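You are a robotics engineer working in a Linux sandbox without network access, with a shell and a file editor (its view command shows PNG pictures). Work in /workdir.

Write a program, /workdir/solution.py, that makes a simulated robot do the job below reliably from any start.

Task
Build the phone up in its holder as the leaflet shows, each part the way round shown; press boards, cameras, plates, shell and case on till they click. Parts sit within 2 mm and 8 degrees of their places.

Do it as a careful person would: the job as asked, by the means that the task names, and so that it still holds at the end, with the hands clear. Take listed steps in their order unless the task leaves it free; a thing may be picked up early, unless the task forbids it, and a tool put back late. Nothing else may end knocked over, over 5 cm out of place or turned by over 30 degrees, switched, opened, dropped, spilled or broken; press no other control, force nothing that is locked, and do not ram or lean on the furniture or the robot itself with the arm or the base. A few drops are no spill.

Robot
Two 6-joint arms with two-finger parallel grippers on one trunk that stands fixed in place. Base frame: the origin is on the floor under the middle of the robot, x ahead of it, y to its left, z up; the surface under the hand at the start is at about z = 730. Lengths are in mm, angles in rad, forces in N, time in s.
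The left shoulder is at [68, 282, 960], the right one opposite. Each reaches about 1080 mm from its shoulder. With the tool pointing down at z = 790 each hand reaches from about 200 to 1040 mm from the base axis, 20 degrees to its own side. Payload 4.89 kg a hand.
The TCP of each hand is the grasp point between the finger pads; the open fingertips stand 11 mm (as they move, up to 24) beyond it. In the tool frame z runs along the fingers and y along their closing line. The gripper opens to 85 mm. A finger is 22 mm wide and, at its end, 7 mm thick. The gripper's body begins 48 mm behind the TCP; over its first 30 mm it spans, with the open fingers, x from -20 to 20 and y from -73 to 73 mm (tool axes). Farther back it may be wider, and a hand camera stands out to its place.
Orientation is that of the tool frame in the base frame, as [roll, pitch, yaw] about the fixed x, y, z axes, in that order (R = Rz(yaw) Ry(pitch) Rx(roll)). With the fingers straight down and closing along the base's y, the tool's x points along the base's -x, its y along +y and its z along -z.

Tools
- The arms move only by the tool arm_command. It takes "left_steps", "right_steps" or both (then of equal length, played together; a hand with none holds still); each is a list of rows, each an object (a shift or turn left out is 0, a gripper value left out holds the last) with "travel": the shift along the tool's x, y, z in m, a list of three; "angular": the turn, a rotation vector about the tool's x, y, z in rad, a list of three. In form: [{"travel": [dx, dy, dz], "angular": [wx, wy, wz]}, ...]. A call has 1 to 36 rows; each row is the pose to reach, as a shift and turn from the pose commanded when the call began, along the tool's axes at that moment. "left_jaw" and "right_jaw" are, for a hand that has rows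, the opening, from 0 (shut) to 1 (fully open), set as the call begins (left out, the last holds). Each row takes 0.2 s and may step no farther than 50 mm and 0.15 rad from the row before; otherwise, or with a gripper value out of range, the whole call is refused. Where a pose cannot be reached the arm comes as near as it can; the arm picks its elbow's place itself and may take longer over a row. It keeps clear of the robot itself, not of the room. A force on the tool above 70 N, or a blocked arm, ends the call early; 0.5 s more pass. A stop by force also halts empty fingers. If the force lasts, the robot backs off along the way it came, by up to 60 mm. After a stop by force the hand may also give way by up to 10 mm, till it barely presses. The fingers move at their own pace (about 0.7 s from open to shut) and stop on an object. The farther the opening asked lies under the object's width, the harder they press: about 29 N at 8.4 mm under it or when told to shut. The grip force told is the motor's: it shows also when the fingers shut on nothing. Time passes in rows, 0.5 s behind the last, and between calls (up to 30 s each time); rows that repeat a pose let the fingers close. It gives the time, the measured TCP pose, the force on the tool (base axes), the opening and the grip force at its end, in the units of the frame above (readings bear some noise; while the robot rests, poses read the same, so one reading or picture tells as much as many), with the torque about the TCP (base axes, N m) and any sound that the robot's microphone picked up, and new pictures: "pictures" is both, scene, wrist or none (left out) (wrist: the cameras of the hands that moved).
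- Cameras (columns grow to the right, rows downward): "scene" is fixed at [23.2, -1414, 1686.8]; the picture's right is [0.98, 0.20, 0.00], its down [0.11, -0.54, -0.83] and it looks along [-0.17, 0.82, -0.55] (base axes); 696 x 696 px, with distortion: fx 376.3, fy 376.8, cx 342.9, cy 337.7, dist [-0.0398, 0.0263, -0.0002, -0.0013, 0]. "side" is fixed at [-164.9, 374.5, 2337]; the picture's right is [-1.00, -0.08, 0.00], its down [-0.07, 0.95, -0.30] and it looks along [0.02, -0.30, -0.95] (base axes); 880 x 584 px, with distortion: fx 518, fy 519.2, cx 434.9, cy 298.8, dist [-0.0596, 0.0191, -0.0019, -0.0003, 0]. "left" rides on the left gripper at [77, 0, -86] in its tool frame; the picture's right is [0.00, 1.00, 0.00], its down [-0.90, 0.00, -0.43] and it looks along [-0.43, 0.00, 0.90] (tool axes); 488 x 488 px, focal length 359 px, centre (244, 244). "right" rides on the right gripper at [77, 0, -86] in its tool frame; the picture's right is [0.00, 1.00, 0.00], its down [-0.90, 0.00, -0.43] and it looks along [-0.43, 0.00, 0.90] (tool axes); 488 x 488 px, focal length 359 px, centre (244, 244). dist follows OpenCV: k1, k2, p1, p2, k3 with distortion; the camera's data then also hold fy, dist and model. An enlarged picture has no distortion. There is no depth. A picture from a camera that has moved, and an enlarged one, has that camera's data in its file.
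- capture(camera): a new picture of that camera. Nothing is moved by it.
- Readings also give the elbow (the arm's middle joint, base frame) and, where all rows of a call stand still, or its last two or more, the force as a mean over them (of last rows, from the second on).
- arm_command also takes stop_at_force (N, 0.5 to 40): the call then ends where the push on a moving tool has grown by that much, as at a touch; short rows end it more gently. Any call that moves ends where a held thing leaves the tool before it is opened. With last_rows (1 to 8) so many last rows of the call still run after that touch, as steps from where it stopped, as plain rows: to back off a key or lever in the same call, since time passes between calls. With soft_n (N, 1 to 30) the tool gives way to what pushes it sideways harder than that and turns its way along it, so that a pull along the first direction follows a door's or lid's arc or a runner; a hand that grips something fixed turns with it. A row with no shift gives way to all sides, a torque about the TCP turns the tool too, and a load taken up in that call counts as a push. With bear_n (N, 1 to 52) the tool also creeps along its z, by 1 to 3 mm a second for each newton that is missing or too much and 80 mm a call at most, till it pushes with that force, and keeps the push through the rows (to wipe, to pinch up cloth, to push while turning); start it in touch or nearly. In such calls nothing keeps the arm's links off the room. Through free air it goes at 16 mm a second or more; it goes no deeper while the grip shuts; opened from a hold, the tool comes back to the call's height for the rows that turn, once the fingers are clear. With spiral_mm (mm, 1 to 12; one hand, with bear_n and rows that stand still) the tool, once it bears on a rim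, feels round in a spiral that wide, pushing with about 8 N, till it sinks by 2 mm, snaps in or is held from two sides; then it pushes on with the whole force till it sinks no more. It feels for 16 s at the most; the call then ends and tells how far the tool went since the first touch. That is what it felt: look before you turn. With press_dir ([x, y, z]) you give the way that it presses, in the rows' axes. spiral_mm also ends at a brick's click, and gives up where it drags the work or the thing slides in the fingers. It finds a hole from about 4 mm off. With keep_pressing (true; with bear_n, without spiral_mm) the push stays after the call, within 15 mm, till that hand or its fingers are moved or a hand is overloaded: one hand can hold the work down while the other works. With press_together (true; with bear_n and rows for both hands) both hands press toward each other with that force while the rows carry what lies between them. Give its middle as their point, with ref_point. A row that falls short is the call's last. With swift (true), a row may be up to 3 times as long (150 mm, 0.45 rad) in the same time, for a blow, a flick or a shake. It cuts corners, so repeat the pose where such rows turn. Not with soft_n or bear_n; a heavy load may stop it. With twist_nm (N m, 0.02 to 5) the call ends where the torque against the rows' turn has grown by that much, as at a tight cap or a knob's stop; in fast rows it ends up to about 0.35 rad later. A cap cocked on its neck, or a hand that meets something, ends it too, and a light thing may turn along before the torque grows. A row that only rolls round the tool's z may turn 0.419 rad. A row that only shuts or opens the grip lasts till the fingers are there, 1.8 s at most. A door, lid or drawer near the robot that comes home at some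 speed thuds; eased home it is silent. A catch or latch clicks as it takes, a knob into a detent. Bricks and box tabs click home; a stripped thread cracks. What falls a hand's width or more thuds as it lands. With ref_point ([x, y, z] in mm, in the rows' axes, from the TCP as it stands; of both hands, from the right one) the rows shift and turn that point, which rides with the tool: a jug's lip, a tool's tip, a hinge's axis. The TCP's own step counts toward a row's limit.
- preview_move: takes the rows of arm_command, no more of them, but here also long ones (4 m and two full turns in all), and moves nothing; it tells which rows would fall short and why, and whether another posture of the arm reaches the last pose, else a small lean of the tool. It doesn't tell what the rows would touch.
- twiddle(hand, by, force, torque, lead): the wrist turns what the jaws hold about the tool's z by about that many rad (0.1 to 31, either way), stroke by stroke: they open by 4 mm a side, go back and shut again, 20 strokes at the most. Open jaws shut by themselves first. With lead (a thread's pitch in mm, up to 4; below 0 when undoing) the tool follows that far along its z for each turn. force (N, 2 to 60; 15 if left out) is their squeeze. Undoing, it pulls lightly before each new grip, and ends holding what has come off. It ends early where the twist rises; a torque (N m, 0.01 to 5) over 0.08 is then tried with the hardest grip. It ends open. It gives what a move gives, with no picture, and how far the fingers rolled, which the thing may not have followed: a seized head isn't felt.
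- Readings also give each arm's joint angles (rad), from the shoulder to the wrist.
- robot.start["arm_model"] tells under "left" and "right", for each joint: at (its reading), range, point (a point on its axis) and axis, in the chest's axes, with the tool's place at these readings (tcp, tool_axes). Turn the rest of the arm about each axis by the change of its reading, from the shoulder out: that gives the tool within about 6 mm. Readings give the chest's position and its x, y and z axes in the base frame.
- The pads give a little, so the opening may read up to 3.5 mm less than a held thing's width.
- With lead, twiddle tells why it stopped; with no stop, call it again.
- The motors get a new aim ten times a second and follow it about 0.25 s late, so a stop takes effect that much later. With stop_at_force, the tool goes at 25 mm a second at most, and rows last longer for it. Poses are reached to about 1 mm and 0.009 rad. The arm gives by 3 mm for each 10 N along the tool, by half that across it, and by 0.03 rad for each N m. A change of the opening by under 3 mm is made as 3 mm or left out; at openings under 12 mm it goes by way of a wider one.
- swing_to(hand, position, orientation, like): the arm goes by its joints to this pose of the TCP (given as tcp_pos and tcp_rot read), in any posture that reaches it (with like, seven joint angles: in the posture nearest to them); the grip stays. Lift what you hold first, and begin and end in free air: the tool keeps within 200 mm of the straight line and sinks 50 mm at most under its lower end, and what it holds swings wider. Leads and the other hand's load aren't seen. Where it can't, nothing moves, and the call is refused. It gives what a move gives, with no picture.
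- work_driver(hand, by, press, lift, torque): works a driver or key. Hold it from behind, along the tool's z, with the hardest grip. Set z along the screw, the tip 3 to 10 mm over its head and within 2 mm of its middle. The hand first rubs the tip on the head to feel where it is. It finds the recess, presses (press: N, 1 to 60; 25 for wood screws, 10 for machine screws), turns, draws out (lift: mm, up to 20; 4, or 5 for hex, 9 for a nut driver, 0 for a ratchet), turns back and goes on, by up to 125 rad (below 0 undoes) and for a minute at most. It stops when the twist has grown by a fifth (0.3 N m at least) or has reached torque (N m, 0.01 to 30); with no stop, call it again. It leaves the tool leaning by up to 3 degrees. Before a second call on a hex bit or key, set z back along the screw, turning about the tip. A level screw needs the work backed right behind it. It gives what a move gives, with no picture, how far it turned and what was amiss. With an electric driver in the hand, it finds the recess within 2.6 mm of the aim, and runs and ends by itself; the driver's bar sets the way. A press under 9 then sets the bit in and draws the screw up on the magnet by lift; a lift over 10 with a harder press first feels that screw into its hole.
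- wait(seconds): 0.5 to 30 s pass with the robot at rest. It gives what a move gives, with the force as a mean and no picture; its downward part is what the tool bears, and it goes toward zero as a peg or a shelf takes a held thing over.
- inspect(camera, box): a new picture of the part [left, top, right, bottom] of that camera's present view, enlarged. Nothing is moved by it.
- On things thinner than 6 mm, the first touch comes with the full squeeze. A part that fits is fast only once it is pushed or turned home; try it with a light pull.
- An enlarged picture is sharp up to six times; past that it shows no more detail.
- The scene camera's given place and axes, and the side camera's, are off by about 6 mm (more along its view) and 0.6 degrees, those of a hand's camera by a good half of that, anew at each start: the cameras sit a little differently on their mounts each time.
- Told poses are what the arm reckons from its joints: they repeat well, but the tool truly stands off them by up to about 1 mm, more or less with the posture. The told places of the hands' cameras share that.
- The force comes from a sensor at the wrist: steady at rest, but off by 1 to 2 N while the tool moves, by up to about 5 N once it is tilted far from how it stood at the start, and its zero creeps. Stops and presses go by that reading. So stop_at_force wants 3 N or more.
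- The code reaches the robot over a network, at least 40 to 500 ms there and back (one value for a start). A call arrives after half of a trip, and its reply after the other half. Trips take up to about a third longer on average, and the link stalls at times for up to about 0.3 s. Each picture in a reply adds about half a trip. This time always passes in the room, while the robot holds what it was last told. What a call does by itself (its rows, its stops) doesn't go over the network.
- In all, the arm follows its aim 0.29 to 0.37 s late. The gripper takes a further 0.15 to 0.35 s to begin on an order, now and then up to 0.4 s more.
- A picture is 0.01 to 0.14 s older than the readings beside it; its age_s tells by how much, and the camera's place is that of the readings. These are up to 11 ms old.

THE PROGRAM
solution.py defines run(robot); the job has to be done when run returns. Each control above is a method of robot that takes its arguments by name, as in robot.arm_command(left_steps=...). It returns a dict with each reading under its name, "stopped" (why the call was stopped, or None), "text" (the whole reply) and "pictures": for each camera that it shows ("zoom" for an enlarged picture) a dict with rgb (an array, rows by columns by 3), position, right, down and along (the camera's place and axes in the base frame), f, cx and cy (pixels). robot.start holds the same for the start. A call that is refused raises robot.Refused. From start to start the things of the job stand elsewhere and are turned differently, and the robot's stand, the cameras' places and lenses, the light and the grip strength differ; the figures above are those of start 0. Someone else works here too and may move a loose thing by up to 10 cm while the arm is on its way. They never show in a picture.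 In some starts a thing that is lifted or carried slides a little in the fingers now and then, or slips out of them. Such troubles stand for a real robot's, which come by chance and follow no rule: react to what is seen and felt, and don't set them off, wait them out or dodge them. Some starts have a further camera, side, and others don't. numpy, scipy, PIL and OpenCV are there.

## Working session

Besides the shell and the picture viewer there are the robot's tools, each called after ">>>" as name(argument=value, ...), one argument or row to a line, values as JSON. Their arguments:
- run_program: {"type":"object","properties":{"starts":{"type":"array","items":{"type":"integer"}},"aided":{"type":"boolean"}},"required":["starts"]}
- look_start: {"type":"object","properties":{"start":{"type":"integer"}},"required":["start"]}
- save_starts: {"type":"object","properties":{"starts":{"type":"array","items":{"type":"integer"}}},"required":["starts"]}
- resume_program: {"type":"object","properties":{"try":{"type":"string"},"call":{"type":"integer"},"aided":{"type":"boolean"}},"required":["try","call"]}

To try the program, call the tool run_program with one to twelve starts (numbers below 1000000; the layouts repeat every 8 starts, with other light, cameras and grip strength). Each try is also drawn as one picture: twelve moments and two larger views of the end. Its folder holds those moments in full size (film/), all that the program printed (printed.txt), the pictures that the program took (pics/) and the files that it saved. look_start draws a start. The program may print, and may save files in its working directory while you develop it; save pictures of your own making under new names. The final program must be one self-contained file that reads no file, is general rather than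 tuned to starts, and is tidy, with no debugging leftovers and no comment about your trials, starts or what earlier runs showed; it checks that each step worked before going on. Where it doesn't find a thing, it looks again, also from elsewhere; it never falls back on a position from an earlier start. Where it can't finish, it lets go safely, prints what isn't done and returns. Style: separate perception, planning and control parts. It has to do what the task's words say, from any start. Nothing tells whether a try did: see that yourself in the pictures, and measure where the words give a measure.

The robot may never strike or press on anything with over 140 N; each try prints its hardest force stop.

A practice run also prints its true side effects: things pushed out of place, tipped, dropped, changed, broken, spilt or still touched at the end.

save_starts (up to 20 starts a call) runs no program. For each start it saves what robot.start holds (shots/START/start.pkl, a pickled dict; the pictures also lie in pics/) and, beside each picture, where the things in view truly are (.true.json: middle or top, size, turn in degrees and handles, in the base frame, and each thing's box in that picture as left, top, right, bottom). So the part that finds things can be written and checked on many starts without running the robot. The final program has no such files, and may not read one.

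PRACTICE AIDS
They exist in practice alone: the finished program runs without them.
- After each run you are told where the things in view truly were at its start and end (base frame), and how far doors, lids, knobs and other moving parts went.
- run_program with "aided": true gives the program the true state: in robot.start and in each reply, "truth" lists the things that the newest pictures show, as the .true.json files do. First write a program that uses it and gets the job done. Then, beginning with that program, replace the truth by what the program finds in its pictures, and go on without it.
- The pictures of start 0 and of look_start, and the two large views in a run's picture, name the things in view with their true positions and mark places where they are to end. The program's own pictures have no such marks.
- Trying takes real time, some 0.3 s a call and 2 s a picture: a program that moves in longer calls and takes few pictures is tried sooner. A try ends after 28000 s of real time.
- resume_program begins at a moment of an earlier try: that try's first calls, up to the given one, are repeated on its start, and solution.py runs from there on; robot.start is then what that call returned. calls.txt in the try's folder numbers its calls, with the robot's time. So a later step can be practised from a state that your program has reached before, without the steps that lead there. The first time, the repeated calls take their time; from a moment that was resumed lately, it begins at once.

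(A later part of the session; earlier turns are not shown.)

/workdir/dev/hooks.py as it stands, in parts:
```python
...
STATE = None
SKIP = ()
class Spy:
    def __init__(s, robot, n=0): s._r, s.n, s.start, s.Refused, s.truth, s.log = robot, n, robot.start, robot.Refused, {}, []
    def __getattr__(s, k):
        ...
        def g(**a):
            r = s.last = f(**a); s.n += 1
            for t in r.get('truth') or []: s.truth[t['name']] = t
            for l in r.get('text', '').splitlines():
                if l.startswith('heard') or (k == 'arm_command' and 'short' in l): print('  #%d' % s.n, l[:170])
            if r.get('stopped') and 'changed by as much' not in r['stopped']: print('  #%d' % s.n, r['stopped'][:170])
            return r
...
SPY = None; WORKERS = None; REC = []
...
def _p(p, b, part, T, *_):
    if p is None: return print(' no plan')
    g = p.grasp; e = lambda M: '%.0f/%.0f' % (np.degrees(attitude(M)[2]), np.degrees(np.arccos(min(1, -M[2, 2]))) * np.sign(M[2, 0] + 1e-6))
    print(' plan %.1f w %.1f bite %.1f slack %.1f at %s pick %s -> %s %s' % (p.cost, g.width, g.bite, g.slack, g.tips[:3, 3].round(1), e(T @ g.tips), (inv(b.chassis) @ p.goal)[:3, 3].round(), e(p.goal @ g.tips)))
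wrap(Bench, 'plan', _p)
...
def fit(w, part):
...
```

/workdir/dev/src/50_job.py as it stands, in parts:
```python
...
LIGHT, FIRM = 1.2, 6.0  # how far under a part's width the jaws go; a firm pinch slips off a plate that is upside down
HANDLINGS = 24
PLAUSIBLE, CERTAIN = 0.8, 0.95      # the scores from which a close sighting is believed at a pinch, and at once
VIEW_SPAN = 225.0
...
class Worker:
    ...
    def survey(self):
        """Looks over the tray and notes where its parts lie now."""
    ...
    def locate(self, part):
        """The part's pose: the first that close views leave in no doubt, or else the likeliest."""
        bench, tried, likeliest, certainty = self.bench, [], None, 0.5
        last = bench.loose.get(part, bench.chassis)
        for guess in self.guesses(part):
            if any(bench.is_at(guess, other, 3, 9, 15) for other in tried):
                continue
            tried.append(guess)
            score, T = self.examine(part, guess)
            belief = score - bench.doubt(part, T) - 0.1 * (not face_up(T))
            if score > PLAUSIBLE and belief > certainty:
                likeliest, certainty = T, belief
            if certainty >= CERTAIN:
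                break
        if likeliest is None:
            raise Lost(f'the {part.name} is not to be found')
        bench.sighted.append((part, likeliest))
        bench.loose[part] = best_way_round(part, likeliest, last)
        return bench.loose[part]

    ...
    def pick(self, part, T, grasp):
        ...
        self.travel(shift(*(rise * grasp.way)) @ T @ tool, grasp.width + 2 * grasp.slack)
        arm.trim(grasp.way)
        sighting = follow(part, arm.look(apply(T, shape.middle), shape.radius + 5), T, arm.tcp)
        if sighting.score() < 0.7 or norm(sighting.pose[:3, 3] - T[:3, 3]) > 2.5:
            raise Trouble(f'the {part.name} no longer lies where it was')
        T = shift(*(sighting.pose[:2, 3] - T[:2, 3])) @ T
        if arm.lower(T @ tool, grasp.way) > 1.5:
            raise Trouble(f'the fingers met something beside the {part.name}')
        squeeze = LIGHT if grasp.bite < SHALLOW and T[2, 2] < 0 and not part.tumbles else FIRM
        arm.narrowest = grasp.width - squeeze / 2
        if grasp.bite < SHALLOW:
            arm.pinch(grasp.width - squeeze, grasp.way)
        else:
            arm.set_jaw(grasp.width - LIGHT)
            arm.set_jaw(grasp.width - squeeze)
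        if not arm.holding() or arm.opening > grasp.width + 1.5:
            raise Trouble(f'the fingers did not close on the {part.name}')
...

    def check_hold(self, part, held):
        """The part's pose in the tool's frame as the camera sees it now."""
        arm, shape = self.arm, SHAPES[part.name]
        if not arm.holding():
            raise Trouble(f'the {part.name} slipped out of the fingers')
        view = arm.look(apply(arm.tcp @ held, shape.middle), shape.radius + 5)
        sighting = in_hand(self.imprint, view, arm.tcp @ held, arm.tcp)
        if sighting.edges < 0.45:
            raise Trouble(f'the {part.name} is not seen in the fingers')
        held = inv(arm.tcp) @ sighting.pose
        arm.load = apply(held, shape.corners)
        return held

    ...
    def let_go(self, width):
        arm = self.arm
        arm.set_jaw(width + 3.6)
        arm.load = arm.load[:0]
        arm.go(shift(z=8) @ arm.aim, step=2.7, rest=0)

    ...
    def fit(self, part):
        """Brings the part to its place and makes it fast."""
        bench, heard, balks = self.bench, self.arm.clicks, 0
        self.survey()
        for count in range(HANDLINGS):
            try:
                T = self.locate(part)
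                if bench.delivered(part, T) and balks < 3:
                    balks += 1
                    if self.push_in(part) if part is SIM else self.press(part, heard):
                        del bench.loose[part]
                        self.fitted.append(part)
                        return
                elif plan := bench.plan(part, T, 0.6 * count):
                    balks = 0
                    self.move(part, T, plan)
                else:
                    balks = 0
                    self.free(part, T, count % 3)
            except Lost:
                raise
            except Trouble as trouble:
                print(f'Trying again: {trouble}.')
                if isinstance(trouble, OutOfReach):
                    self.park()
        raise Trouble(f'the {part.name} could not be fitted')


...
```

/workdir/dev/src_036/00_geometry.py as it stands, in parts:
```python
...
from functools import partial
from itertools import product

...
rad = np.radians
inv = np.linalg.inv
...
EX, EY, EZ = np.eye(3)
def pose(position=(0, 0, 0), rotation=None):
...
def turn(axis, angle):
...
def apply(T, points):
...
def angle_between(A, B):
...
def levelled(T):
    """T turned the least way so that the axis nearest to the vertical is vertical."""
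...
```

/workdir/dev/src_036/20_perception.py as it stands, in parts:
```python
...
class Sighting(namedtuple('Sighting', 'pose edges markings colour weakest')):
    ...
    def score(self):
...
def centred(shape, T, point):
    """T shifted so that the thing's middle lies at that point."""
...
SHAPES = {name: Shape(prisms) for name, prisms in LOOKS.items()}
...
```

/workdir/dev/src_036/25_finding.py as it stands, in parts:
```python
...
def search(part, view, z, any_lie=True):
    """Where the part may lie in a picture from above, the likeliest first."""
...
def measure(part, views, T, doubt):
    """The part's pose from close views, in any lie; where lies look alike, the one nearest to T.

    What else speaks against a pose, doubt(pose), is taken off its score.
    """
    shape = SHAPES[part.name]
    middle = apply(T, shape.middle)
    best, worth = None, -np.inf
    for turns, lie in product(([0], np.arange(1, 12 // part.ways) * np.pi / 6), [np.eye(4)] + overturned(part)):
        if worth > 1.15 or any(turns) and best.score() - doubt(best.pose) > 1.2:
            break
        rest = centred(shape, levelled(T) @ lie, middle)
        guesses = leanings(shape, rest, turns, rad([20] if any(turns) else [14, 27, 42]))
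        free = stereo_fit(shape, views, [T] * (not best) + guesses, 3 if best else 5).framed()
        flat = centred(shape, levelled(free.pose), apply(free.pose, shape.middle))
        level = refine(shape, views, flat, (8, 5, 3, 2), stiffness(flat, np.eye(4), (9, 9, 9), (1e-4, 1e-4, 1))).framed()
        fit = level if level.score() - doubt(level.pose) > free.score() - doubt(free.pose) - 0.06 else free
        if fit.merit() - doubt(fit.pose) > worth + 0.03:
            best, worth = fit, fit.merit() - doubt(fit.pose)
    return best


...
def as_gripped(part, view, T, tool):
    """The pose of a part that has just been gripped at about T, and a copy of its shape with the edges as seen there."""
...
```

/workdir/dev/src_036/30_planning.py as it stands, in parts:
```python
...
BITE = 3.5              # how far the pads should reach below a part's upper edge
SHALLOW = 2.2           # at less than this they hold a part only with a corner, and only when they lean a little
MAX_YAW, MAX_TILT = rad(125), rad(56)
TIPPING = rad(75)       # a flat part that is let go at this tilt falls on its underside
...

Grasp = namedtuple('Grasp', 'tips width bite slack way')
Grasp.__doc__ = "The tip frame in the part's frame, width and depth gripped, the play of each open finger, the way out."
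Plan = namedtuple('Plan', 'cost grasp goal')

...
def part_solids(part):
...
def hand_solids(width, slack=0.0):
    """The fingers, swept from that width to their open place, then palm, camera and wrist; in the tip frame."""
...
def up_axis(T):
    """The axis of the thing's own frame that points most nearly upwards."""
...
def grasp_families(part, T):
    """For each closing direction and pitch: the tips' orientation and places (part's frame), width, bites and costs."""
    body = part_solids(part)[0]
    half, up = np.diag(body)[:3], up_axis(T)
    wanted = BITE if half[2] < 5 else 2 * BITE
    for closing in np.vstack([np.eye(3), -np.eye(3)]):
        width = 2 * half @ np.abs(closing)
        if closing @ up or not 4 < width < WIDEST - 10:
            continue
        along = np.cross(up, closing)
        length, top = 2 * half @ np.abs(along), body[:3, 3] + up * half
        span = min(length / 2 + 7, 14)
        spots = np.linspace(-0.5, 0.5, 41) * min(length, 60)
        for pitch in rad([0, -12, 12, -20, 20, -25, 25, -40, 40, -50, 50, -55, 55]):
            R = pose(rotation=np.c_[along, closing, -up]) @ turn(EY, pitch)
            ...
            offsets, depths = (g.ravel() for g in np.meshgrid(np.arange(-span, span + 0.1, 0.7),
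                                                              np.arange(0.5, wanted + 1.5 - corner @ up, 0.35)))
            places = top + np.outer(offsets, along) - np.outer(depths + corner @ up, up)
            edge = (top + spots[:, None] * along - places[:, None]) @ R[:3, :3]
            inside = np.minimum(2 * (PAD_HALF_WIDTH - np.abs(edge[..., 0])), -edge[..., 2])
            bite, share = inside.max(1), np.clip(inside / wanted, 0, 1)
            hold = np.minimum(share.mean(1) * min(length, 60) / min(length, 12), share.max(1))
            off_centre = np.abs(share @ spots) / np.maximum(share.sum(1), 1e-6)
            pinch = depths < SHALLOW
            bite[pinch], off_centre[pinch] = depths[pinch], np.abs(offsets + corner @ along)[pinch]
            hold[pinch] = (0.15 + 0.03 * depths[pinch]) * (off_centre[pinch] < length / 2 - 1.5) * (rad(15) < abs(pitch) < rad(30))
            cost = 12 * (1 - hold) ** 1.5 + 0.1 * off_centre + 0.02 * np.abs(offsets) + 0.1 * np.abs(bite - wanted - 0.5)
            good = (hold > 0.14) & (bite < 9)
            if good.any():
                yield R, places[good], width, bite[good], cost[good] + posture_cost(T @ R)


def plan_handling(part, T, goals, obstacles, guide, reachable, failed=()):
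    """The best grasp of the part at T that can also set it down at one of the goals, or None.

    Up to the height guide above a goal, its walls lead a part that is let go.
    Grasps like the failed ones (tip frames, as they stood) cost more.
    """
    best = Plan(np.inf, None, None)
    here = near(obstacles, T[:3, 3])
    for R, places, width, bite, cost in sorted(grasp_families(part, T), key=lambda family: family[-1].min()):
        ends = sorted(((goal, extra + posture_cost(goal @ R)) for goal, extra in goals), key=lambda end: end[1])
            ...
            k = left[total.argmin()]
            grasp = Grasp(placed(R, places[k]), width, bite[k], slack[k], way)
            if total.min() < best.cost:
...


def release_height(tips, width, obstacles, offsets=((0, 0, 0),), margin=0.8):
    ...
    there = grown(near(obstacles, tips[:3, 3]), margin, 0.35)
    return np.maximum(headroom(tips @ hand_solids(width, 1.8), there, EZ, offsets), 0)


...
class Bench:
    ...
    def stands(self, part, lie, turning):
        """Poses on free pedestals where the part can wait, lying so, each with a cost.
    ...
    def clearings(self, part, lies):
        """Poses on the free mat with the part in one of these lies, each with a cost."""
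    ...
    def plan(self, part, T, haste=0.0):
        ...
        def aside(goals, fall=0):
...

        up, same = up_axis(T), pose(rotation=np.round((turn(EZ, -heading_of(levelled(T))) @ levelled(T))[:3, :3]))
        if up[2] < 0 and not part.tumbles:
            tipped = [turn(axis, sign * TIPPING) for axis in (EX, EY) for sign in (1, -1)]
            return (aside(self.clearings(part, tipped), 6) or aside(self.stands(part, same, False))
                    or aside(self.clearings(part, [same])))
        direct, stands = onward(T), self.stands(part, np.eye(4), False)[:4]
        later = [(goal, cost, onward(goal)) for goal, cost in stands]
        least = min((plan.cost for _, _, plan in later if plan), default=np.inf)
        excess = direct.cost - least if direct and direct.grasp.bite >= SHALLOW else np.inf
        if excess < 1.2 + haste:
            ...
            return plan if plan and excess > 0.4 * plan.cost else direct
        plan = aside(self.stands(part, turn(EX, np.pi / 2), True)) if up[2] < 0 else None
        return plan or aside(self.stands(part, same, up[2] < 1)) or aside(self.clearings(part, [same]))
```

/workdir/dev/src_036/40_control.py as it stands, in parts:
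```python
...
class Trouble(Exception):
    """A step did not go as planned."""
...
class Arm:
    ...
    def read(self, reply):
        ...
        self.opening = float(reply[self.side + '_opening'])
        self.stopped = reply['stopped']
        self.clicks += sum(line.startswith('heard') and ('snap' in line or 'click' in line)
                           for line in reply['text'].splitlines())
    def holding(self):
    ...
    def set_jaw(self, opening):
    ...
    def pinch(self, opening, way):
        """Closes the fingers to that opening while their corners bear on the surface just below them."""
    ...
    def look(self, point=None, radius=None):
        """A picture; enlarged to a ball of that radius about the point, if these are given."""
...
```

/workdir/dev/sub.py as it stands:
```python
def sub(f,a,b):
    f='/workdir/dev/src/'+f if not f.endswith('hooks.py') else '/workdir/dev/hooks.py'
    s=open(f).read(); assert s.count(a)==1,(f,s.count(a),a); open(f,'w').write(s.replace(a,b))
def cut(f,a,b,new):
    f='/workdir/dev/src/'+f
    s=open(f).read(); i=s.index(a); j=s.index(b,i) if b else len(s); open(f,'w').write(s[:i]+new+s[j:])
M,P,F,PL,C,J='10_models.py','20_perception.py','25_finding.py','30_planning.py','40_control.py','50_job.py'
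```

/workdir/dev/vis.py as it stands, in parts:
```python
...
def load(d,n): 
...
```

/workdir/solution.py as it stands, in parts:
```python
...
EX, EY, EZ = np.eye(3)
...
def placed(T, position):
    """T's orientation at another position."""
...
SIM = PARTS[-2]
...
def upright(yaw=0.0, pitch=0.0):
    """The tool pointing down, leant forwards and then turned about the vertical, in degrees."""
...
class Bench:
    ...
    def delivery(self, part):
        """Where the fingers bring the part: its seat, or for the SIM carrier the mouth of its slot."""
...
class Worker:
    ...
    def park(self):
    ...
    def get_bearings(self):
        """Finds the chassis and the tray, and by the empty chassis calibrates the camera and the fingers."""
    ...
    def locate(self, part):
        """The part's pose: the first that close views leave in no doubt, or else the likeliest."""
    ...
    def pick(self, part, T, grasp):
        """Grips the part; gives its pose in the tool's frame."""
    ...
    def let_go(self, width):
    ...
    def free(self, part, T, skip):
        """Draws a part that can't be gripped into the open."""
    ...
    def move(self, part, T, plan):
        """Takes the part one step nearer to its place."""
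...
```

```bash
cd /workdir; cat > dev/t_ask.py <<'EOF'
import glob,re,sys,collections
import numpy as np
rows=collections.defaultdict(list)
for f in sorted(glob.glob('runs/03[1-7]_start*/printed.txt')):
    part=None;plan=None
    L=open(f).read().splitlines()
    for i,l in enumerate(L):
        if l.startswith('== '): part=l[3:].split(' (')[0]
        m=re.match(r' plan \S+ w (\S+) bite (\S+) slack (\S+) at \[(.*?)\] pick (\S+)/(\S+) -> \[(.*?)\]',l)
        if m:
            out='ok';roll=None;op=None;fol=None
            for k in L[i+1:i+12]:
                if k.startswith(' plan') or ' measure ' in k: break
                g=re.search(r'gripped \S+ \[(.*?)\] \[(.*?)\] open (\S+)',k)
                if g: roll=[float(x) for x in g[2].split()];op=float(g[3]);off=[float(x) for x in g[1].split()]
                if k.startswith('Trying') and 'injected' not in k: out=k[14:].replace(part,'')[:30];break
            rows[part].append((f[5:16],float(m[1]),float(m[2]),[round(float(x)) for x in m[4].split()],abs(round(float(m[6]))),roll,op,out))
for p in ('SIM carrier','antenna plate','board shield','charging board','main board'):
    g=collections.defaultdict(list)
    for r in rows[p]:
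        if r[0][:3]=='034' or (r[0][:3]=='037' and r[0][-2:] in('61','63') and r[2]!=4 and r[2]!=2.2): continue
        g[(r[1],'pinch' if r[2]<2.2 else round(r[2]),r[3][0] if p[0]=='S' and r[2]>=2.2 else 0,r[4] if r[2]>=2.2 else 0)].append(r)
    print(p)
    for k,v in sorted(g.items(),key=lambda kv:-len(kv[1]))[:7]:
        print('  ',k,len(v),dict(collections.Counter(r[-1] for r in v if r[-1]!='ok')))
        if p[0]=='S' and k[2]==-8: print('     ',[(r[5][0],r[6]) for r in v if r[5]])
EOF
python3 dev/t_ask.py; grep -n "class Sighting" -A32 dev/src/20_perception.py; python3 dev/show.py 480 3 037_61:506,511,523 037_63:554,559,571 2>&1 | tail -3
```

```text
SIM carrier
   (14.3, 4, -8, 12) 30 {'the  lies askew between the fi': 7}
      [(8.2, 14.7), (-1.5, 14.7), (-2.4, 14.8), (2.1, 14.4), (3.8, 14.8), (-6.7, 14.7), (-2.3, 14.9), (-0.0, 14.4), (-0.5, 14.3), (-0.4, 14.4), (-2.5, 14.9), (-6.5, 14.7), (-3.5, 14.7), (2.1, 14.9), (-0.8, 14.4), (4.0, 14.8), (-2.1, 14.9), (2.7, 14.7), (7.7, 14.8), (-2.3, 14.8), (8.0, 14.8), (-6.4, 14.7), (10.7, 14.8), (-0.9, 14.5), (2.0, 14.9), (3.4, 14.9), (-0.1, 14.3), (-0.9, 14.4), (-5.9, 14.8), (5.4, 14.7)]
   (14.3, 2, -9, 0) 5 {'the fingers did not close on t': 4}
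   (22.9, 4, 0, 16) 5 {}
   (14.3, 'pinch', 0, 0) 5 {}
   (14.3, 4, -14, 0) 4 {'the  lies askew between the fi': 1}
   (22.9, 4, 0, 0) 4 {'the  no longer lies where it w': 1}
   (22.9, 3, 0, 47) 3 {}
antenna plate
   (18.8, 3, 0, 0) 35 {'the  lies askew between the fi': 5}
   (18.8, 3, 0, 10) 5 {}
   (49.0, 4, 0, 7) 4 {}
   (18.8, 4, 0, 20) 1 {}
   (18.8, 'pinch', 0, 0) 1 {}
board shield
   (26.1, 3, 0, 0) 34 {}
   (26.1, 4, 0, 6) 4 {}
   (34.1, 4, 0, 7) 4 {'the  lies askew between the fi': 1}
   (34.1, 4, 0, 9) 4 {}
   (34.1, 4, 0, 0) 3 {}
   (26.1, 'pinch', 0, 0) 2 {}
   (34.1, 4, 0, 16) 2 {}
charging board
   (18.8, 3, 0, 0) 39 {'the  lies askew between the fi': 2}
   (18.8, 'pinch', 0, 0) 18 {'the  no longer lies where it w': 1}
   (22.1, 4, 0, 11) 4 {}
   (22.1, 5, 0, 2) 3 {}
   (18.8, 4, 0, 0) 1 {}
   (22.1, 4, 0, 2) 1 {}
   (22.1, 4, 0, 13) 1 {}
main board
   (26.2, 3, 0, 0) 38 {}
   (34.2, 4, 0, 12) 5 {}
   (26.2, 4, 0, 5) 4 {'the  no longer lies where it w': 1}
   (34.2, 4, 0, 9) 3 {}
   (26.2, 'pinch', 0, 0) 3 {}
   (34.2, 'pinch', 0, 0) 1 {}
288:class Sighting(namedtuple('Sighting', 'pose edges markings colour weakest')):
289-    """A fitted pose, and how far the pictures bear out all its edges, those on its top and its colours,
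290-    and the edges of the direction that shows worst."""
291-
292-    def score(self):
293-        return self.edges + 0.5 * self.colour
294-
295-    def framed(self):
296-        """Marked down if it has no markings and isn't bounded all round, like a stripe on the table."""
297-        return self._replace(edges=min(self.edges, 0.2 + 1.3 * max(self.weakest, self.markings)))
298-
299-    def merit(self):
300-        """The score for choosing between lies: a bare side matches more easily than the marked top."""
301-        return self.colour * (self.edges + np.clip(1.5 * self.markings - 0.3, 0.04, 0.6) * face_up(self.pose))
302-
303-
304-def refine(shape, views, T, reaches=(8, 5, 3, 2), prior=None):
305-    """Moves T till the model's edges lie on the pictures' edges.
306-
307-    Each view may be off by a little, as the arm's readings are. The prior is a pose and a
308-    6 x 6 weight matrix for deviations from it, in the thing's frame.
309-    """
310-    count = len(views)
311-    slack = np.zeros((count, 3))
312-    for reach in reaches:
313-        traced = [trace(shape, view, shift(*d) @ T, reach) for view, d in zip(views, slack)]
314-        for _ in range(3):
315-            H = np.diag([0.5] * 3 + [0.5 * shape.radius ** 2] * 3 + [VIEW_SLACK ** -2] * 3 * count)
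316-            g = np.r_[np.zeros(6), -slack.ravel() / VIEW_SLACK ** 2]
317-            for k, (view, (points, found, normals, weight)) in enumerate(zip(views, traced)):
318-                own = shift(*slack[k]) @ T
319-                q = apply(view.inverse @ own, points)
320-                miss = ((found - view.project(apply(own, points))) * normals).sum(1)
```

View /workdir/pics/a.png

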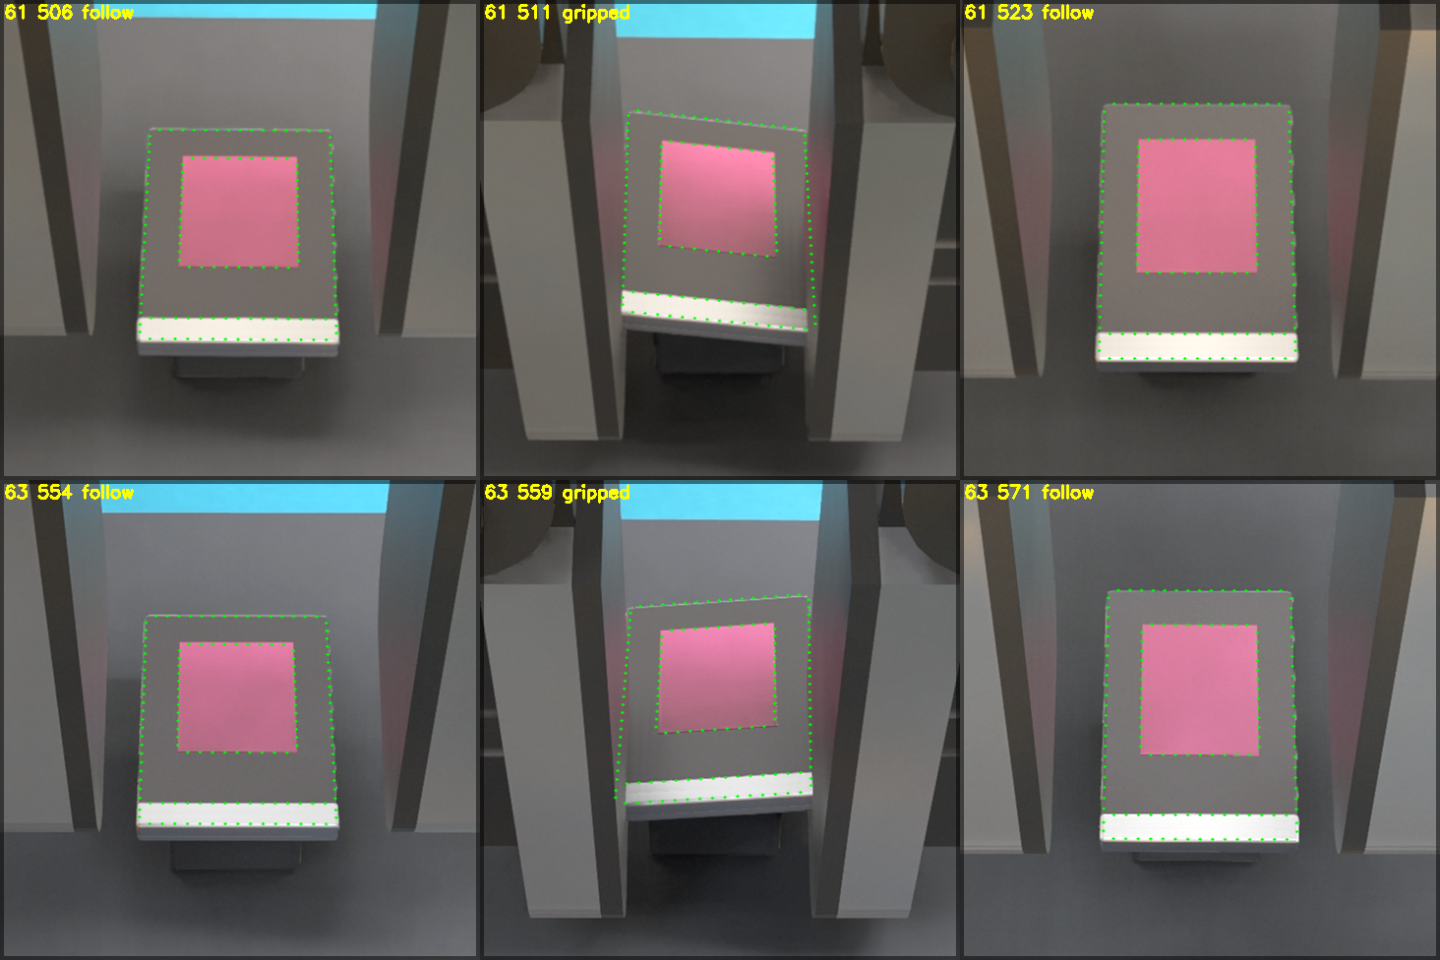

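```bash
cd /workdir; for s in 60 62 64 65 66 67 68 69 70 71; do echo "-- $s"; awk '/^== SIM/{f=1} /^== bump/{f=0} f' runs/037_start$s/printed.txt | awk '/^ plan/{p=($0 ~ /-32/)} p' | grep -v "measure\|follow\|T: tcp\|in_place\|plan" | cut -c1-90 | head -14; done 2>&1 | cut -c1-100 | head -100
```

```text
-- 60
 #583 gripped 0.60/0.85 [ 0.87 -0.12  0.04] [-2.3  0.1 -1. ] open 14.8
 #586 in_hand 0.91  open 14.8
 #590 in_hand 0.86  open 14.8
    got [-0.13 -0.14  0.08] [-0.9  0.8 -0.1]
  pushed 14.57 [ 0.4 -0.5  0. ]
  pushed -1.03 [-5.8 -2.   1.5]
-- 62
 #532 gripped 0.65/0.88 [ 0.65  0.19 -0.36] [-1.  -1.4  1.8] open 14.7
 #535 in_hand 0.92  open 14.7
 #540 in_hand 0.96  open 14.7
    got [ 0.03  0.18 -0.6 ] [-0.3  0.2  0.3]
  pushed 13.03 [0.6 0.2 0.1]
  pushed -1.17 [-1.   0.5  0.3]
-- 64
 #614 gripped 0.66/0.85 [0.66 0.21 0.49] [10.7 -0.4  1.2] open 14.8
Trying again: the SIM carrier lies askew between the fingers.
Trying again: the fingers did not close on the SIM carrier.
 #669 gripped 0.51/0.84 [1.11 0.1  0.4 ] [-0.9 -0.1  0.5] open 14.5
 #672 in_hand 0.85 SLID [0.4  0.02 2.  ] 2.3 open 14.5
 #677 in_hand 0.90  open 14.5
    got [ 0.03  0.54 -0.17] [-1.   0.4 -2.1]
  pushed 14.63 [-0.7  1.7 -0.7]
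  pushed -0.37 [-1.4  1.2 -0.3]
-- 65
 #577 gripped 0.55/0.86 [0.71 0.11 0.15] [ 2.  -0.3 -1.5] open 14.9
 #580 in_hand 0.87  open 14.9
 #585 in_hand 0.89  open 14.9
    got [-0.36 -0.27 -0.28] [-1.6  0.3  0.9]
  pushed 14.35 [-1.3  0.2  0.3]
  pushed -0.35 [-7.6 -0.6  0.4]
-- 66
 #514 gripped 0.68/0.88 [ 0.64  0.05 -0.  ] [ 3.4 -0.2 -0.1] open 14.9
 #517 in_hand 0.91  open 14.9
 #522 in_hand 0.92  open 14.9
    got [ 0.44 -0.01 -0.18] [-1.3 -0.3  0.4]
  pushed -0.24 [-1.6  0.   1.3]
-- 67
 #535 gripped 0.71/0.88 [ 0.28  0.06 -0.07] [-0.1  0.1 -0.2] open 14.3
 #538 in_hand 0.89  open 14.3
 #542 in_hand 0.93  open 14.3
    got [-4.35  0.18 -0.04] [0.3 0.5 0.9]
    got [-0.65  0.26 -0.24] [-0.2  0.4  0.9]
  pushed -1.39 [-2.4 -0.1  0.6]
-- 68
 #562 gripped 0.65/0.90 [ 0.24 -0.   -0.08] [-0.9  0.2 -0.4] open 14.4
 #565 in_hand 0.93  open 14.4
 #570 in_hand 0.92  open 14.4
    got [-0.53  0.33 -0.36] [ 0.6  0.1 -0.2]
  pushed -0.62 [-0.4 -0.5  0. ]
-- 69
 #528 gripped 0.67/0.81 [ 1.32 -0.05 -0.15] [-5.9 -0.4 -0.7] open 14.8
 #531 in_hand 0.91  open 14.8
 #536 in_hand 0.87  open 14.8
    got [ 0.64 -0.16  0.34] [-0.1  0.4 -0.7]
  pushed 14.19 [0.3 0.6 0.2]
  pushed -1.01 [-0.5  0.7  0.5]
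-- 70
 #557 gripped 0.73/0.71 [ 0.81  0.05 -0.32] [ 0.2 -2.5 -0.1] open 14.4
 #560 in_hand 0.97  open 14.4
 #565 in_hand 0.95  open 14.4
    got [ 0.03  0.26 -0.87] [-0.4 -1.1  0.5]
  pushed 13.71 [-0.1 -0.4 -0.1]
  pushed -0.99 [-6.5  0.3  1.5]
-- 71
 #656 gripped 0.64/0.88 [1.44 0.11 0.52] [ 5.4 -0.4  0.6] open 14.7
 #659 in_hand 0.87  open 14.7
 #664 in_hand 0.89  open 14.7
    got [-0.04  0.21 -0.62] [ 0.9 -2.  -0.1]
  pushed 13.84 [ 0.4 -1.4  0.6]
  pushed -1.06 [-0.4 -1.6  1.1]
```

```bash
cd /workdir; dev/log.sh 037_start71 antenna 48 | grep -v "follow\|T: tcp" | cut -c1-120; dev/log.sh 037_start64 charging 30 | grep -v "follow\|T: tcp" | cut -c1-120; cat dev/src/00_geometry.py | sed -n '1,200p' | grep -n "def levelled" -B12 -A22
```

```text
== antenna plate (call 428, cpu 78)
 #435 measure 0.93/0.93/0.89 [-50.1 255. -9.7] [-0. -0. -0.]
 plan 3.8 w 18.8 bite 2.9 slack 2.5 at [ 0. 0. -1.9] pick -0/0 -> [ 0. -51. 9.] -0/0
 #443 gripped 0.71/0.59 [ 0.4 -0.17 0.87] [-8.8 -0.6 0.1] open 18.4
Trying again: the antenna plate lies askew between the fingers.
 #452 measure 0.92/0.92/0.87 [-50.2 254.8 -9.9] [-0. -0. -0.]
 plan 5.2 w 18.8 bite 2.9 slack 2.5 at [ 0. 0. -1.9] pick -0/0 -> [ 0. -51. 9.] -0/0
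 #460 gripped 0.68/0.63 [0.39 0.05 0.1 ] [ 2.3 -0.7 -0.2] open 18.4
 #463 in_hand 0.99 open 18.4
 drop 3.4 left -0.1 [-0.7 -0.5 0.7] [-0.27 0.14 3.3 ]
 #474 measure 0.93/0.93/0.92 seat [-0.07 -0.08 1.13] [ 0. -0. 4.8]
 #474 in_place 0.45/0.45/0.78 [-0.14 -0.89 1.58] [-0.4 -0.2 1.8]
 touch 1.80
 press 22 1.70 0
 touch 1.90
 press 31 1.80 0
 touch 1.80
 press 40 1.60 0
 touch 1.70
 #491 measure 0.93/0.93/0.89 seat [ 0.18 -0.28 1.2 ] [ 0. -0. 5.]
 touch 1.80
 press 22 1.70 0
 touch 1.80
 press 31 1.70 0
 touch 1.70
 press 40 1.70 0
 touch 1.80
 #510 measure 0.92/0.92/0.90 seat [ 0.51 -0.14 1.3 ] [ 0. -0. 5.1]
 touch 2.00
 press 22 1.90 0
 touch 2.00
 press 31 1.80 0
 touch 1.90
 press 40 1.80 0
 touch 1.80
 #527 measure 0.92/0.92/0.86 seat [0.41 0.03 1.27] [ 0. -0. 5.1]
 plan 10.5 w 18.8 bite 1.5 slack 2.5 at [10.5 0. 3.2] pick 5/-20 -> [-49. 255. -10.] -0/-20
 #537 gripped 0.78/0.45 [ 0.22 -0.07 0.08] [-0. -0. -0.3] open 18.4
 #540 in_hand 0.99 open 18.4
 drop 0.0 left 0.2 [-0.4 -0.7 -0.8] [-0.21 -0.42 0.21]
 #551 measure 0.94/0.94/0.89 [-49.7 254.4 -9.8] [-0. 0. 0.3]
 plan 3.8 w 18.8 bite 2.9 slack 2.5 at [ 0. 0. -1.9] pick 0/0 -> [ 0. -51. 9.] -0/0
 #559 gripped 0.67/0.61 [ 0.11 -0.12 0.1 ] [-2.4 -0.6 -0.2] open 18.4
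== charging board (call 218, cpu 39)
 #225 measure 0.76/0.76/0.66 [ 26.1 154.7 -13. ] [-23. 0.3 -1.7]
 plan 3.1 w 22.1 bite 5.1 slack 2.5 at [ 0. 6.3 -0.1] pick 88/-2 -> [-139. 195. -10.] 90/-25
 #233 gripped 0.63/0.65 [0.1 0.39 0.15] [-0.4 0.9 1.3] open 22.0
 #236 in_hand 0.74 open 22.0
 drop 0.0 left -0.2 [-0.1 0.1 0.4] [-0.55 0.03 -0.19]
 #248 measure 0.83/0.83/0.77 [-139.3 194.8 -10.3] [-0. -0. -1.2]
 plan 9.1 w 18.8 bite 3.3 slack 2.5 at [10.5 0. -2.3] pick -1/0 -> [-13. -51. 3.] 0/0
 #256 gripped 0.72/0.63 [0.57 0.1 0.03] [ 2.7 -0.7 -1. ] open 18.8
 #259 in_hand 0.90 open 18.8
 drop 7.9 left -0.3 [ 0.5 0.1 -0.1] [-0.23 0.07 7.71]
 #270 measure 0.79/0.79/0.67 seat [9.09 0.5 1.97] [ -1.4 -13.3 4.3]
 #270 in_place 0.38/0.38/0.38 [-1.24 0.13 1.88] [ 0.7 -0.1 0.8]
 no plan
 nudge (array([0., 0., 3.]), 90, array([ 0., 30., 0.]))
 #276 dragged [ 0. 30. 0.] F [ 0.5 -0.1 -0.8]
 #281 measure 0.63/0.00/0.30 seat [11.26 4.47 5.81] [174.3 45. -0. ]
 #285 measure 0.75/0.75/0.72 seat [10.43 6. 3.01] [ 0. -0. 29.4]
 no plan
 nudge (array([0. , 0. , 2.2]), 0, array([ 0., 30., 0.]))
 #291 dragged [ 0. 30. -0.] F [-0.1 -0.2 -0.5]
 #296 measure 0.89/0.89/0.66 [ -0.9 -41.9 6. ] [-0. -0. 33.3]
 #300 measure 0.74/0.74/0.73 [ -1. -41.8 5.7] [ 0. -0. 33.4]
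 no plan
 nudge (array([0. , 0. , 2.2]), 0, array([11.5, 27.7, 0. ]))
 #306 dragged [11.48 27.72 0. ] F [0.1 0. 0. ]
 #311 measure 0.41/0.41/0.63 [ -0.2 -38.8 3.4] [ 0. -0. 30.5]
 #315 measure 0.82/0.82/0.74 [ -0.1 -39.1 6. ] [-12.7 3.7 32.5]
72-def tilt(T):
73-    return np.arccos(np.clip(T[2, 2], -1, 1))
74-
75-
76-def face_up(T):
77-    return tilt(T) < rad(50)
78-
79-
80-def angle_between(A, B):
81-    return np.arccos(np.clip((np.trace(A[:3, :3].T @ B[:3, :3]) - 1) / 2, -1, 1))
82-
83-
84:def levelled(T):
85-    """T turned the least way so that the axis nearest to the vertical is vertical."""
86-    k = np.argmax(np.abs(T[2, :3]))
87-    up = T[:3, k] * np.sign(T[2, k])
88-    return placed(turn(unit(np.cross(up, EZ)), np.arccos(min(1.0, up[2]))) @ T, T[:3, 3])
89-
90-
91-def box_corners(low, high):
92-    return np.array([[x, y, z] for x in (low[0], high[0]) for y in (low[1], high[1])
93-                     for z in (low[2], high[2])], float)
94-
95-
```

```bash
cd /workdir; cat > /tmp/e.py <<'EOF'
import sys; sys.path.insert(0,'dev')
from sub import *
G='00_geometry.py'
sub(G,'''def levelled(T):
    """T turned the least way so that the axis nearest to the vertical is vertical."""
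    k = np.argmax(np.abs(T[2, :3]))
    up = T[:3, k] * np.sign(T[2, k])
''','''def levelled(T, any_axis=True):
    """T turned the least way so that one of its axes, or else its z, is vertical."""
    k = np.argmax(np.abs(T[2, :3])) if any_axis else 2
    up = T[:3, k] * np.copysign(1, T[2, k])
''')
sub(F,"rest = centred(shape, levelled(T) @ lie, middle)","rest = centred(shape, levelled(T, part.tumbles) @ lie, middle)")
sub(PL,"""SHALLOW = 2.2           # at less than this they hold a part only with a corner, and only when they lean a little
""","""OVERLAP = 1.2           # how far they must reach below a plate; short of that, only a corner of leaning fingers holds it
""")
sub(PL,'''Grasp = namedtuple('Grasp', 'tips width bite slack way')
Grasp.__doc__ = "The tip frame in the part's frame, width and depth gripped, the play of each open finger, the way out."
''','''Grasp = namedtuple('Grasp', 'tips width pinch slack way')
Grasp.__doc__ = "The tip frame in the part's frame, the width, whether only corners hold, each open finger's play, the way out."
''')
sub(PL,'''(part's frame), width, bites and costs."""''','''(part's frame), width, pinches and costs."""''')
sub(PL,"""    wanted = BITE if half[2] < 5 else 2 * BITE
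""","""    wanted = BITE if half[2] < 5 else 2 * BITE
    shallow = OVERLAP + (2 * half[2] if half[2] < 1 else 1)
""")
sub(PL,"pinch = depths < SHALLOW","pinch = depths < shallow")
sub(PL,"yield R, places[good], width, bite[good], cost","yield R, places[good], width, bite[good] < shallow, cost")
sub(PL,"for R, places, width, bite, cost in sorted","for R, places, width, pinch, cost in sorted")
sub(PL,"width, bite[k], slack[k], way)","width, pinch[k], slack[k], way)")
sub(PL,"""        up, same = up_axis(T), pose(""","""        def let_topple(angle):
            return aside(self.clearings(part, [turn(axis, sign * angle) for axis in (EX, EY) for sign in (1, -1)]), 6)

        up, same = up_axis(T), pose(""")
sub(PL,"""            tipped = [turn(axis, sign * TIPPING) for axis in (EX, EY) for sign in (1, -1)]
            return (aside(self.clearings(part, tipped), 6) or aside(self.stands(part, same, False))
                    or aside(self.clearings(part, [same])))
""","""            return let_topple(TIPPING) or aside(self.stands(part, same, False)) or aside(self.clearings(part, [same]))
""")
sub(PL,"direct and direct.grasp.bite >= SHALLOW else","direct and not direct.grasp.pinch else")
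sub(PL,"""        plan = aside(self.stands(part, turn(EX, np.pi / 2), True)) if up[2] < 0 else None
""","""        if up[2] < 1 and not part.tumbles:
            return let_topple(TIPPING / 2) or let_topple(TIPPING)
        plan = aside(self.stands(part, turn(EX, np.pi / 2), True)) if up[2] < 0 else None
""")
cut(J,"        squeeze = LIGHT if grasp.bite","    def check_hold",'''        for _ in range(3):
            sighting = self.close_on(part, T, grasp)
            if angle_between(sighting.pose, T) < rad(6):
                held = inv(arm.tcp) @ sighting.pose
                arm.load = apply(held, shape.corners)
                return held
            arm.set_jaw(grasp.width + RELEASE)
        raise Trouble(f'the {part.name} lies askew between the fingers')

    def close_on(self, part, T, grasp):
        """Closes the fingers on the part at T; gives a sighting of it between them."""
        arm, shape = self.arm, SHAPES[part.name]
        squeeze = LIGHT if grasp.pinch and T[2, 2] < 0 and not part.tumbles else FIRM
        arm.narrowest = grasp.width - squeeze / 2
        if grasp.pinch:
            arm.pinch(grasp.width - squeeze, grasp.way)
        else:
            arm.set_jaw(grasp.width - LIGHT)
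            arm.set_jaw(grasp.width - squeeze)
        if not arm.holding() or arm.opening > grasp.width + 1.5:
            raise Trouble(f'the fingers did not close on the {part.name}')
        held = inv(arm.tcp) @ T
        held[1, 3] += arm.stretch[1] - apply(held, part_solids(part)[0][:3, 3])[1]
        view = arm.look(apply(arm.tcp @ held, shape.middle), shape.radius + 5)
        sighting, self.imprint = as_gripped(part, view, arm.tcp @ held, arm.tcp)
        if sighting.score() < 0.6:
            raise Trouble(f'the {part.name} is not seen between the fingers')
        return sighting

''')
sub(J,"arm.set_jaw(width + 3.6)","arm.set_jaw(width + RELEASE)")
sub(PL,"hand_solids(width, 1.8)","hand_solids(width, RELEASE / 2)")
sub(PL,"MAX_YAW, MAX_TILT =","RELEASE = 3.6           # how far the jaws open to let go\nMAX_YAW, MAX_TILT =")
sub(J,"            if certainty >= CERTAIN:","            if certainty >= max(CERTAIN - 0.012 * (len(tried) - 1), 0.6):")
sub(J,"HANDLINGS = 24\n","HANDLINGS, PATIENCE = 24, 1800      # the most handlings and seconds that are spent on one part\n")
sub(J,"""        bench, heard, balks = self.bench, self.arm.clicks, 0
        self.survey()
        for count in range(HANDLINGS):
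            try:
""","""        bench, heard, balks = self.bench, self.arm.clicks, 0
        self.survey()
        deadline = self.arm.time + PATIENCE
        for count in takewhile(lambda _: self.arm.time < deadline, range(HANDLINGS)):
            try:
""")
sub(C,"        self.stopped = reply['stopped']\n","        self.time, self.stopped = reply['time'], reply['stopped']\n")
sub(G,"from itertools import product","from itertools import product, takewhile")
sub('hooks.py',"bite %.1f slack","pinch %d slack")
sub('hooks.py',"g.bite","g.pinch")
EOF
python3 /tmp/e.py; grep -n "SHALLOW\|\.bite" dev/src/* dev/hooks.py dev/stress.py dev/lay.py; python3 -c "
import pickle;d=pickle.load(open('shots/0/start.pkl','rb'));print(d['time'],d.get('stopped'))"; grep -h "^Trying" runs/037_start{60,62,64,65,66,67,68,69,70,71}/printed.txt | sort | uniq -c; cat dev/lay.py; sed -n 1,22p dev/src/00_geometry.py; grep -n "def cut" -A6 dev/sub.py
```

```text
0.0 None
      3 Trying again: the SIM carrier lies askew between the fingers.
      1 Trying again: the antenna plate lies askew between the fingers.
      1 Trying again: the board shield lies askew between the fingers.
      1 Trying again: the charging board lies askew between the fingers.
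      1 Trying again: the earpiece lies askew between the fingers.
      1 Trying again: the earpiece no longer lies where it was.
      1 Trying again: the fingers did not close on the SIM carrier.
      1 Trying again: the right arm was stopped in row 13 (right hand): the held thing left the tool.
def lay(w, part, goal=None, yaw=0):
    b = w.bench; w.survey(); T = w.locate(part)
    if goal is None:
        O = b.obstacles(part); S = part_solids(part)
        goal = next(G for m in (16, 13, 10) for x in range(100, -101, -10) for y in range(-50, 51, 5) for G in [b.tray @ shift(x, y) @ turn(EZ, rad(yaw))] if headroom(grown(G @ S, m, 0), O)[0] < 0.1)
    plan = plan_handling(part, T, [(goal, 0)], b.obstacles(part), 6, b.reachable)
    _p(plan, b, part, T)
    held = w.pick(part, T, plan.grasp); w.arm.go(shift(z=6) @ w.arm.aim, step=2, rest=0)
    w.set_down(part, held, plan.grasp.width, goal); w.let_go(plan.grasp.width); b.loose[part] = goal
    return goal
"""Builds the phone up in its holder, in the order of the leaflet.

Parts of this file: geometry, models (what the things look like and where they belong),
perception (finding things in the hand cameras' pictures), planning (grasps that clear the
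surroundings), control (arm moves) and the job. Lengths are in mm, angles in rad, forces in N.
"""
import copy
from collections import namedtuple
from contextlib import suppress
from dataclasses import dataclass
from functools import partial
from itertools import product, takewhile

import cv2
import numpy as np
from scipy.ndimage import gaussian_filter1d
from scipy.optimize import least_squares
from scipy.spatial.transform import Rotation

# ======================================================================================
# Geometry
# ======================================================================================
4:def cut(f,a,b,new):
5-    f='/workdir/dev/src/'+f
6-    s=open(f).read(); i=s.index(a); j=s.index(b,i) if b else len(s); open(f,'w').write(s[:i]+new+s[j:])
7-M,P,F,PL,C,J='10_models.py','20_perception.py','25_finding.py','30_planning.py','40_control.py','50_job.py'
```

```bash
cd /workdir; cat > dev/x10.py <<'EOF'
def experiment(workers, fitted):
    w = workers['right']; w.get_bearings(); b = w.bench; w.survey()
    for rep in range(3):
        print('== SIM rep %d (call %d)' % (rep, SPY.n))
        for k in range(8):
            try:
                T = w.locate(SIM); plan = b.plan(SIM, T, 0.6 * k)
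                if plan and np.allclose(plan.goal, b.delivery(SIM)): break
                w.move(SIM, T, plan) if plan else w.free(SIM, T, k % 3)
            except Lost: raise
            except Trouble as t: print('Trying again', t)
            if SPY.n > 520: return print('GAVE UP')
        else: return print('GAVE UP')
        if rep == 2 or SPY.n > 300: break
        try: w.pick(SIM, T, Grasp(placed(upright(), (-9.1, 0, -0.3)), 14.3, False, 2.5, EZ))
        except Trouble as t: print('  DROP', t)
        w.let_go(14.3); b.sighted.clear()
    w.fit(SIM); w.park()
EOF
cat > /tmp/e.py <<'EOF'
import sys; sys.path.insert(0,'dev')
from sub import *
sub('hooks.py',"            r = s.last = f(**a); s.n += 1\n","            if s.n > CAP: raise RuntimeError('cap')\n            r = s.last = f(**a); s.n += 1\n")
sub('hooks.py',"SKIP = ()\n","SKIP = ()\nCAP = 1500\n")
EOF
python3 /tmp/e.py; python3 dev/build.py hooks.py x10.py CAP=650; python3 -m pyflakes solution.py 2>&1 | head
```

```text
python3.13: No module named pyflakes
```

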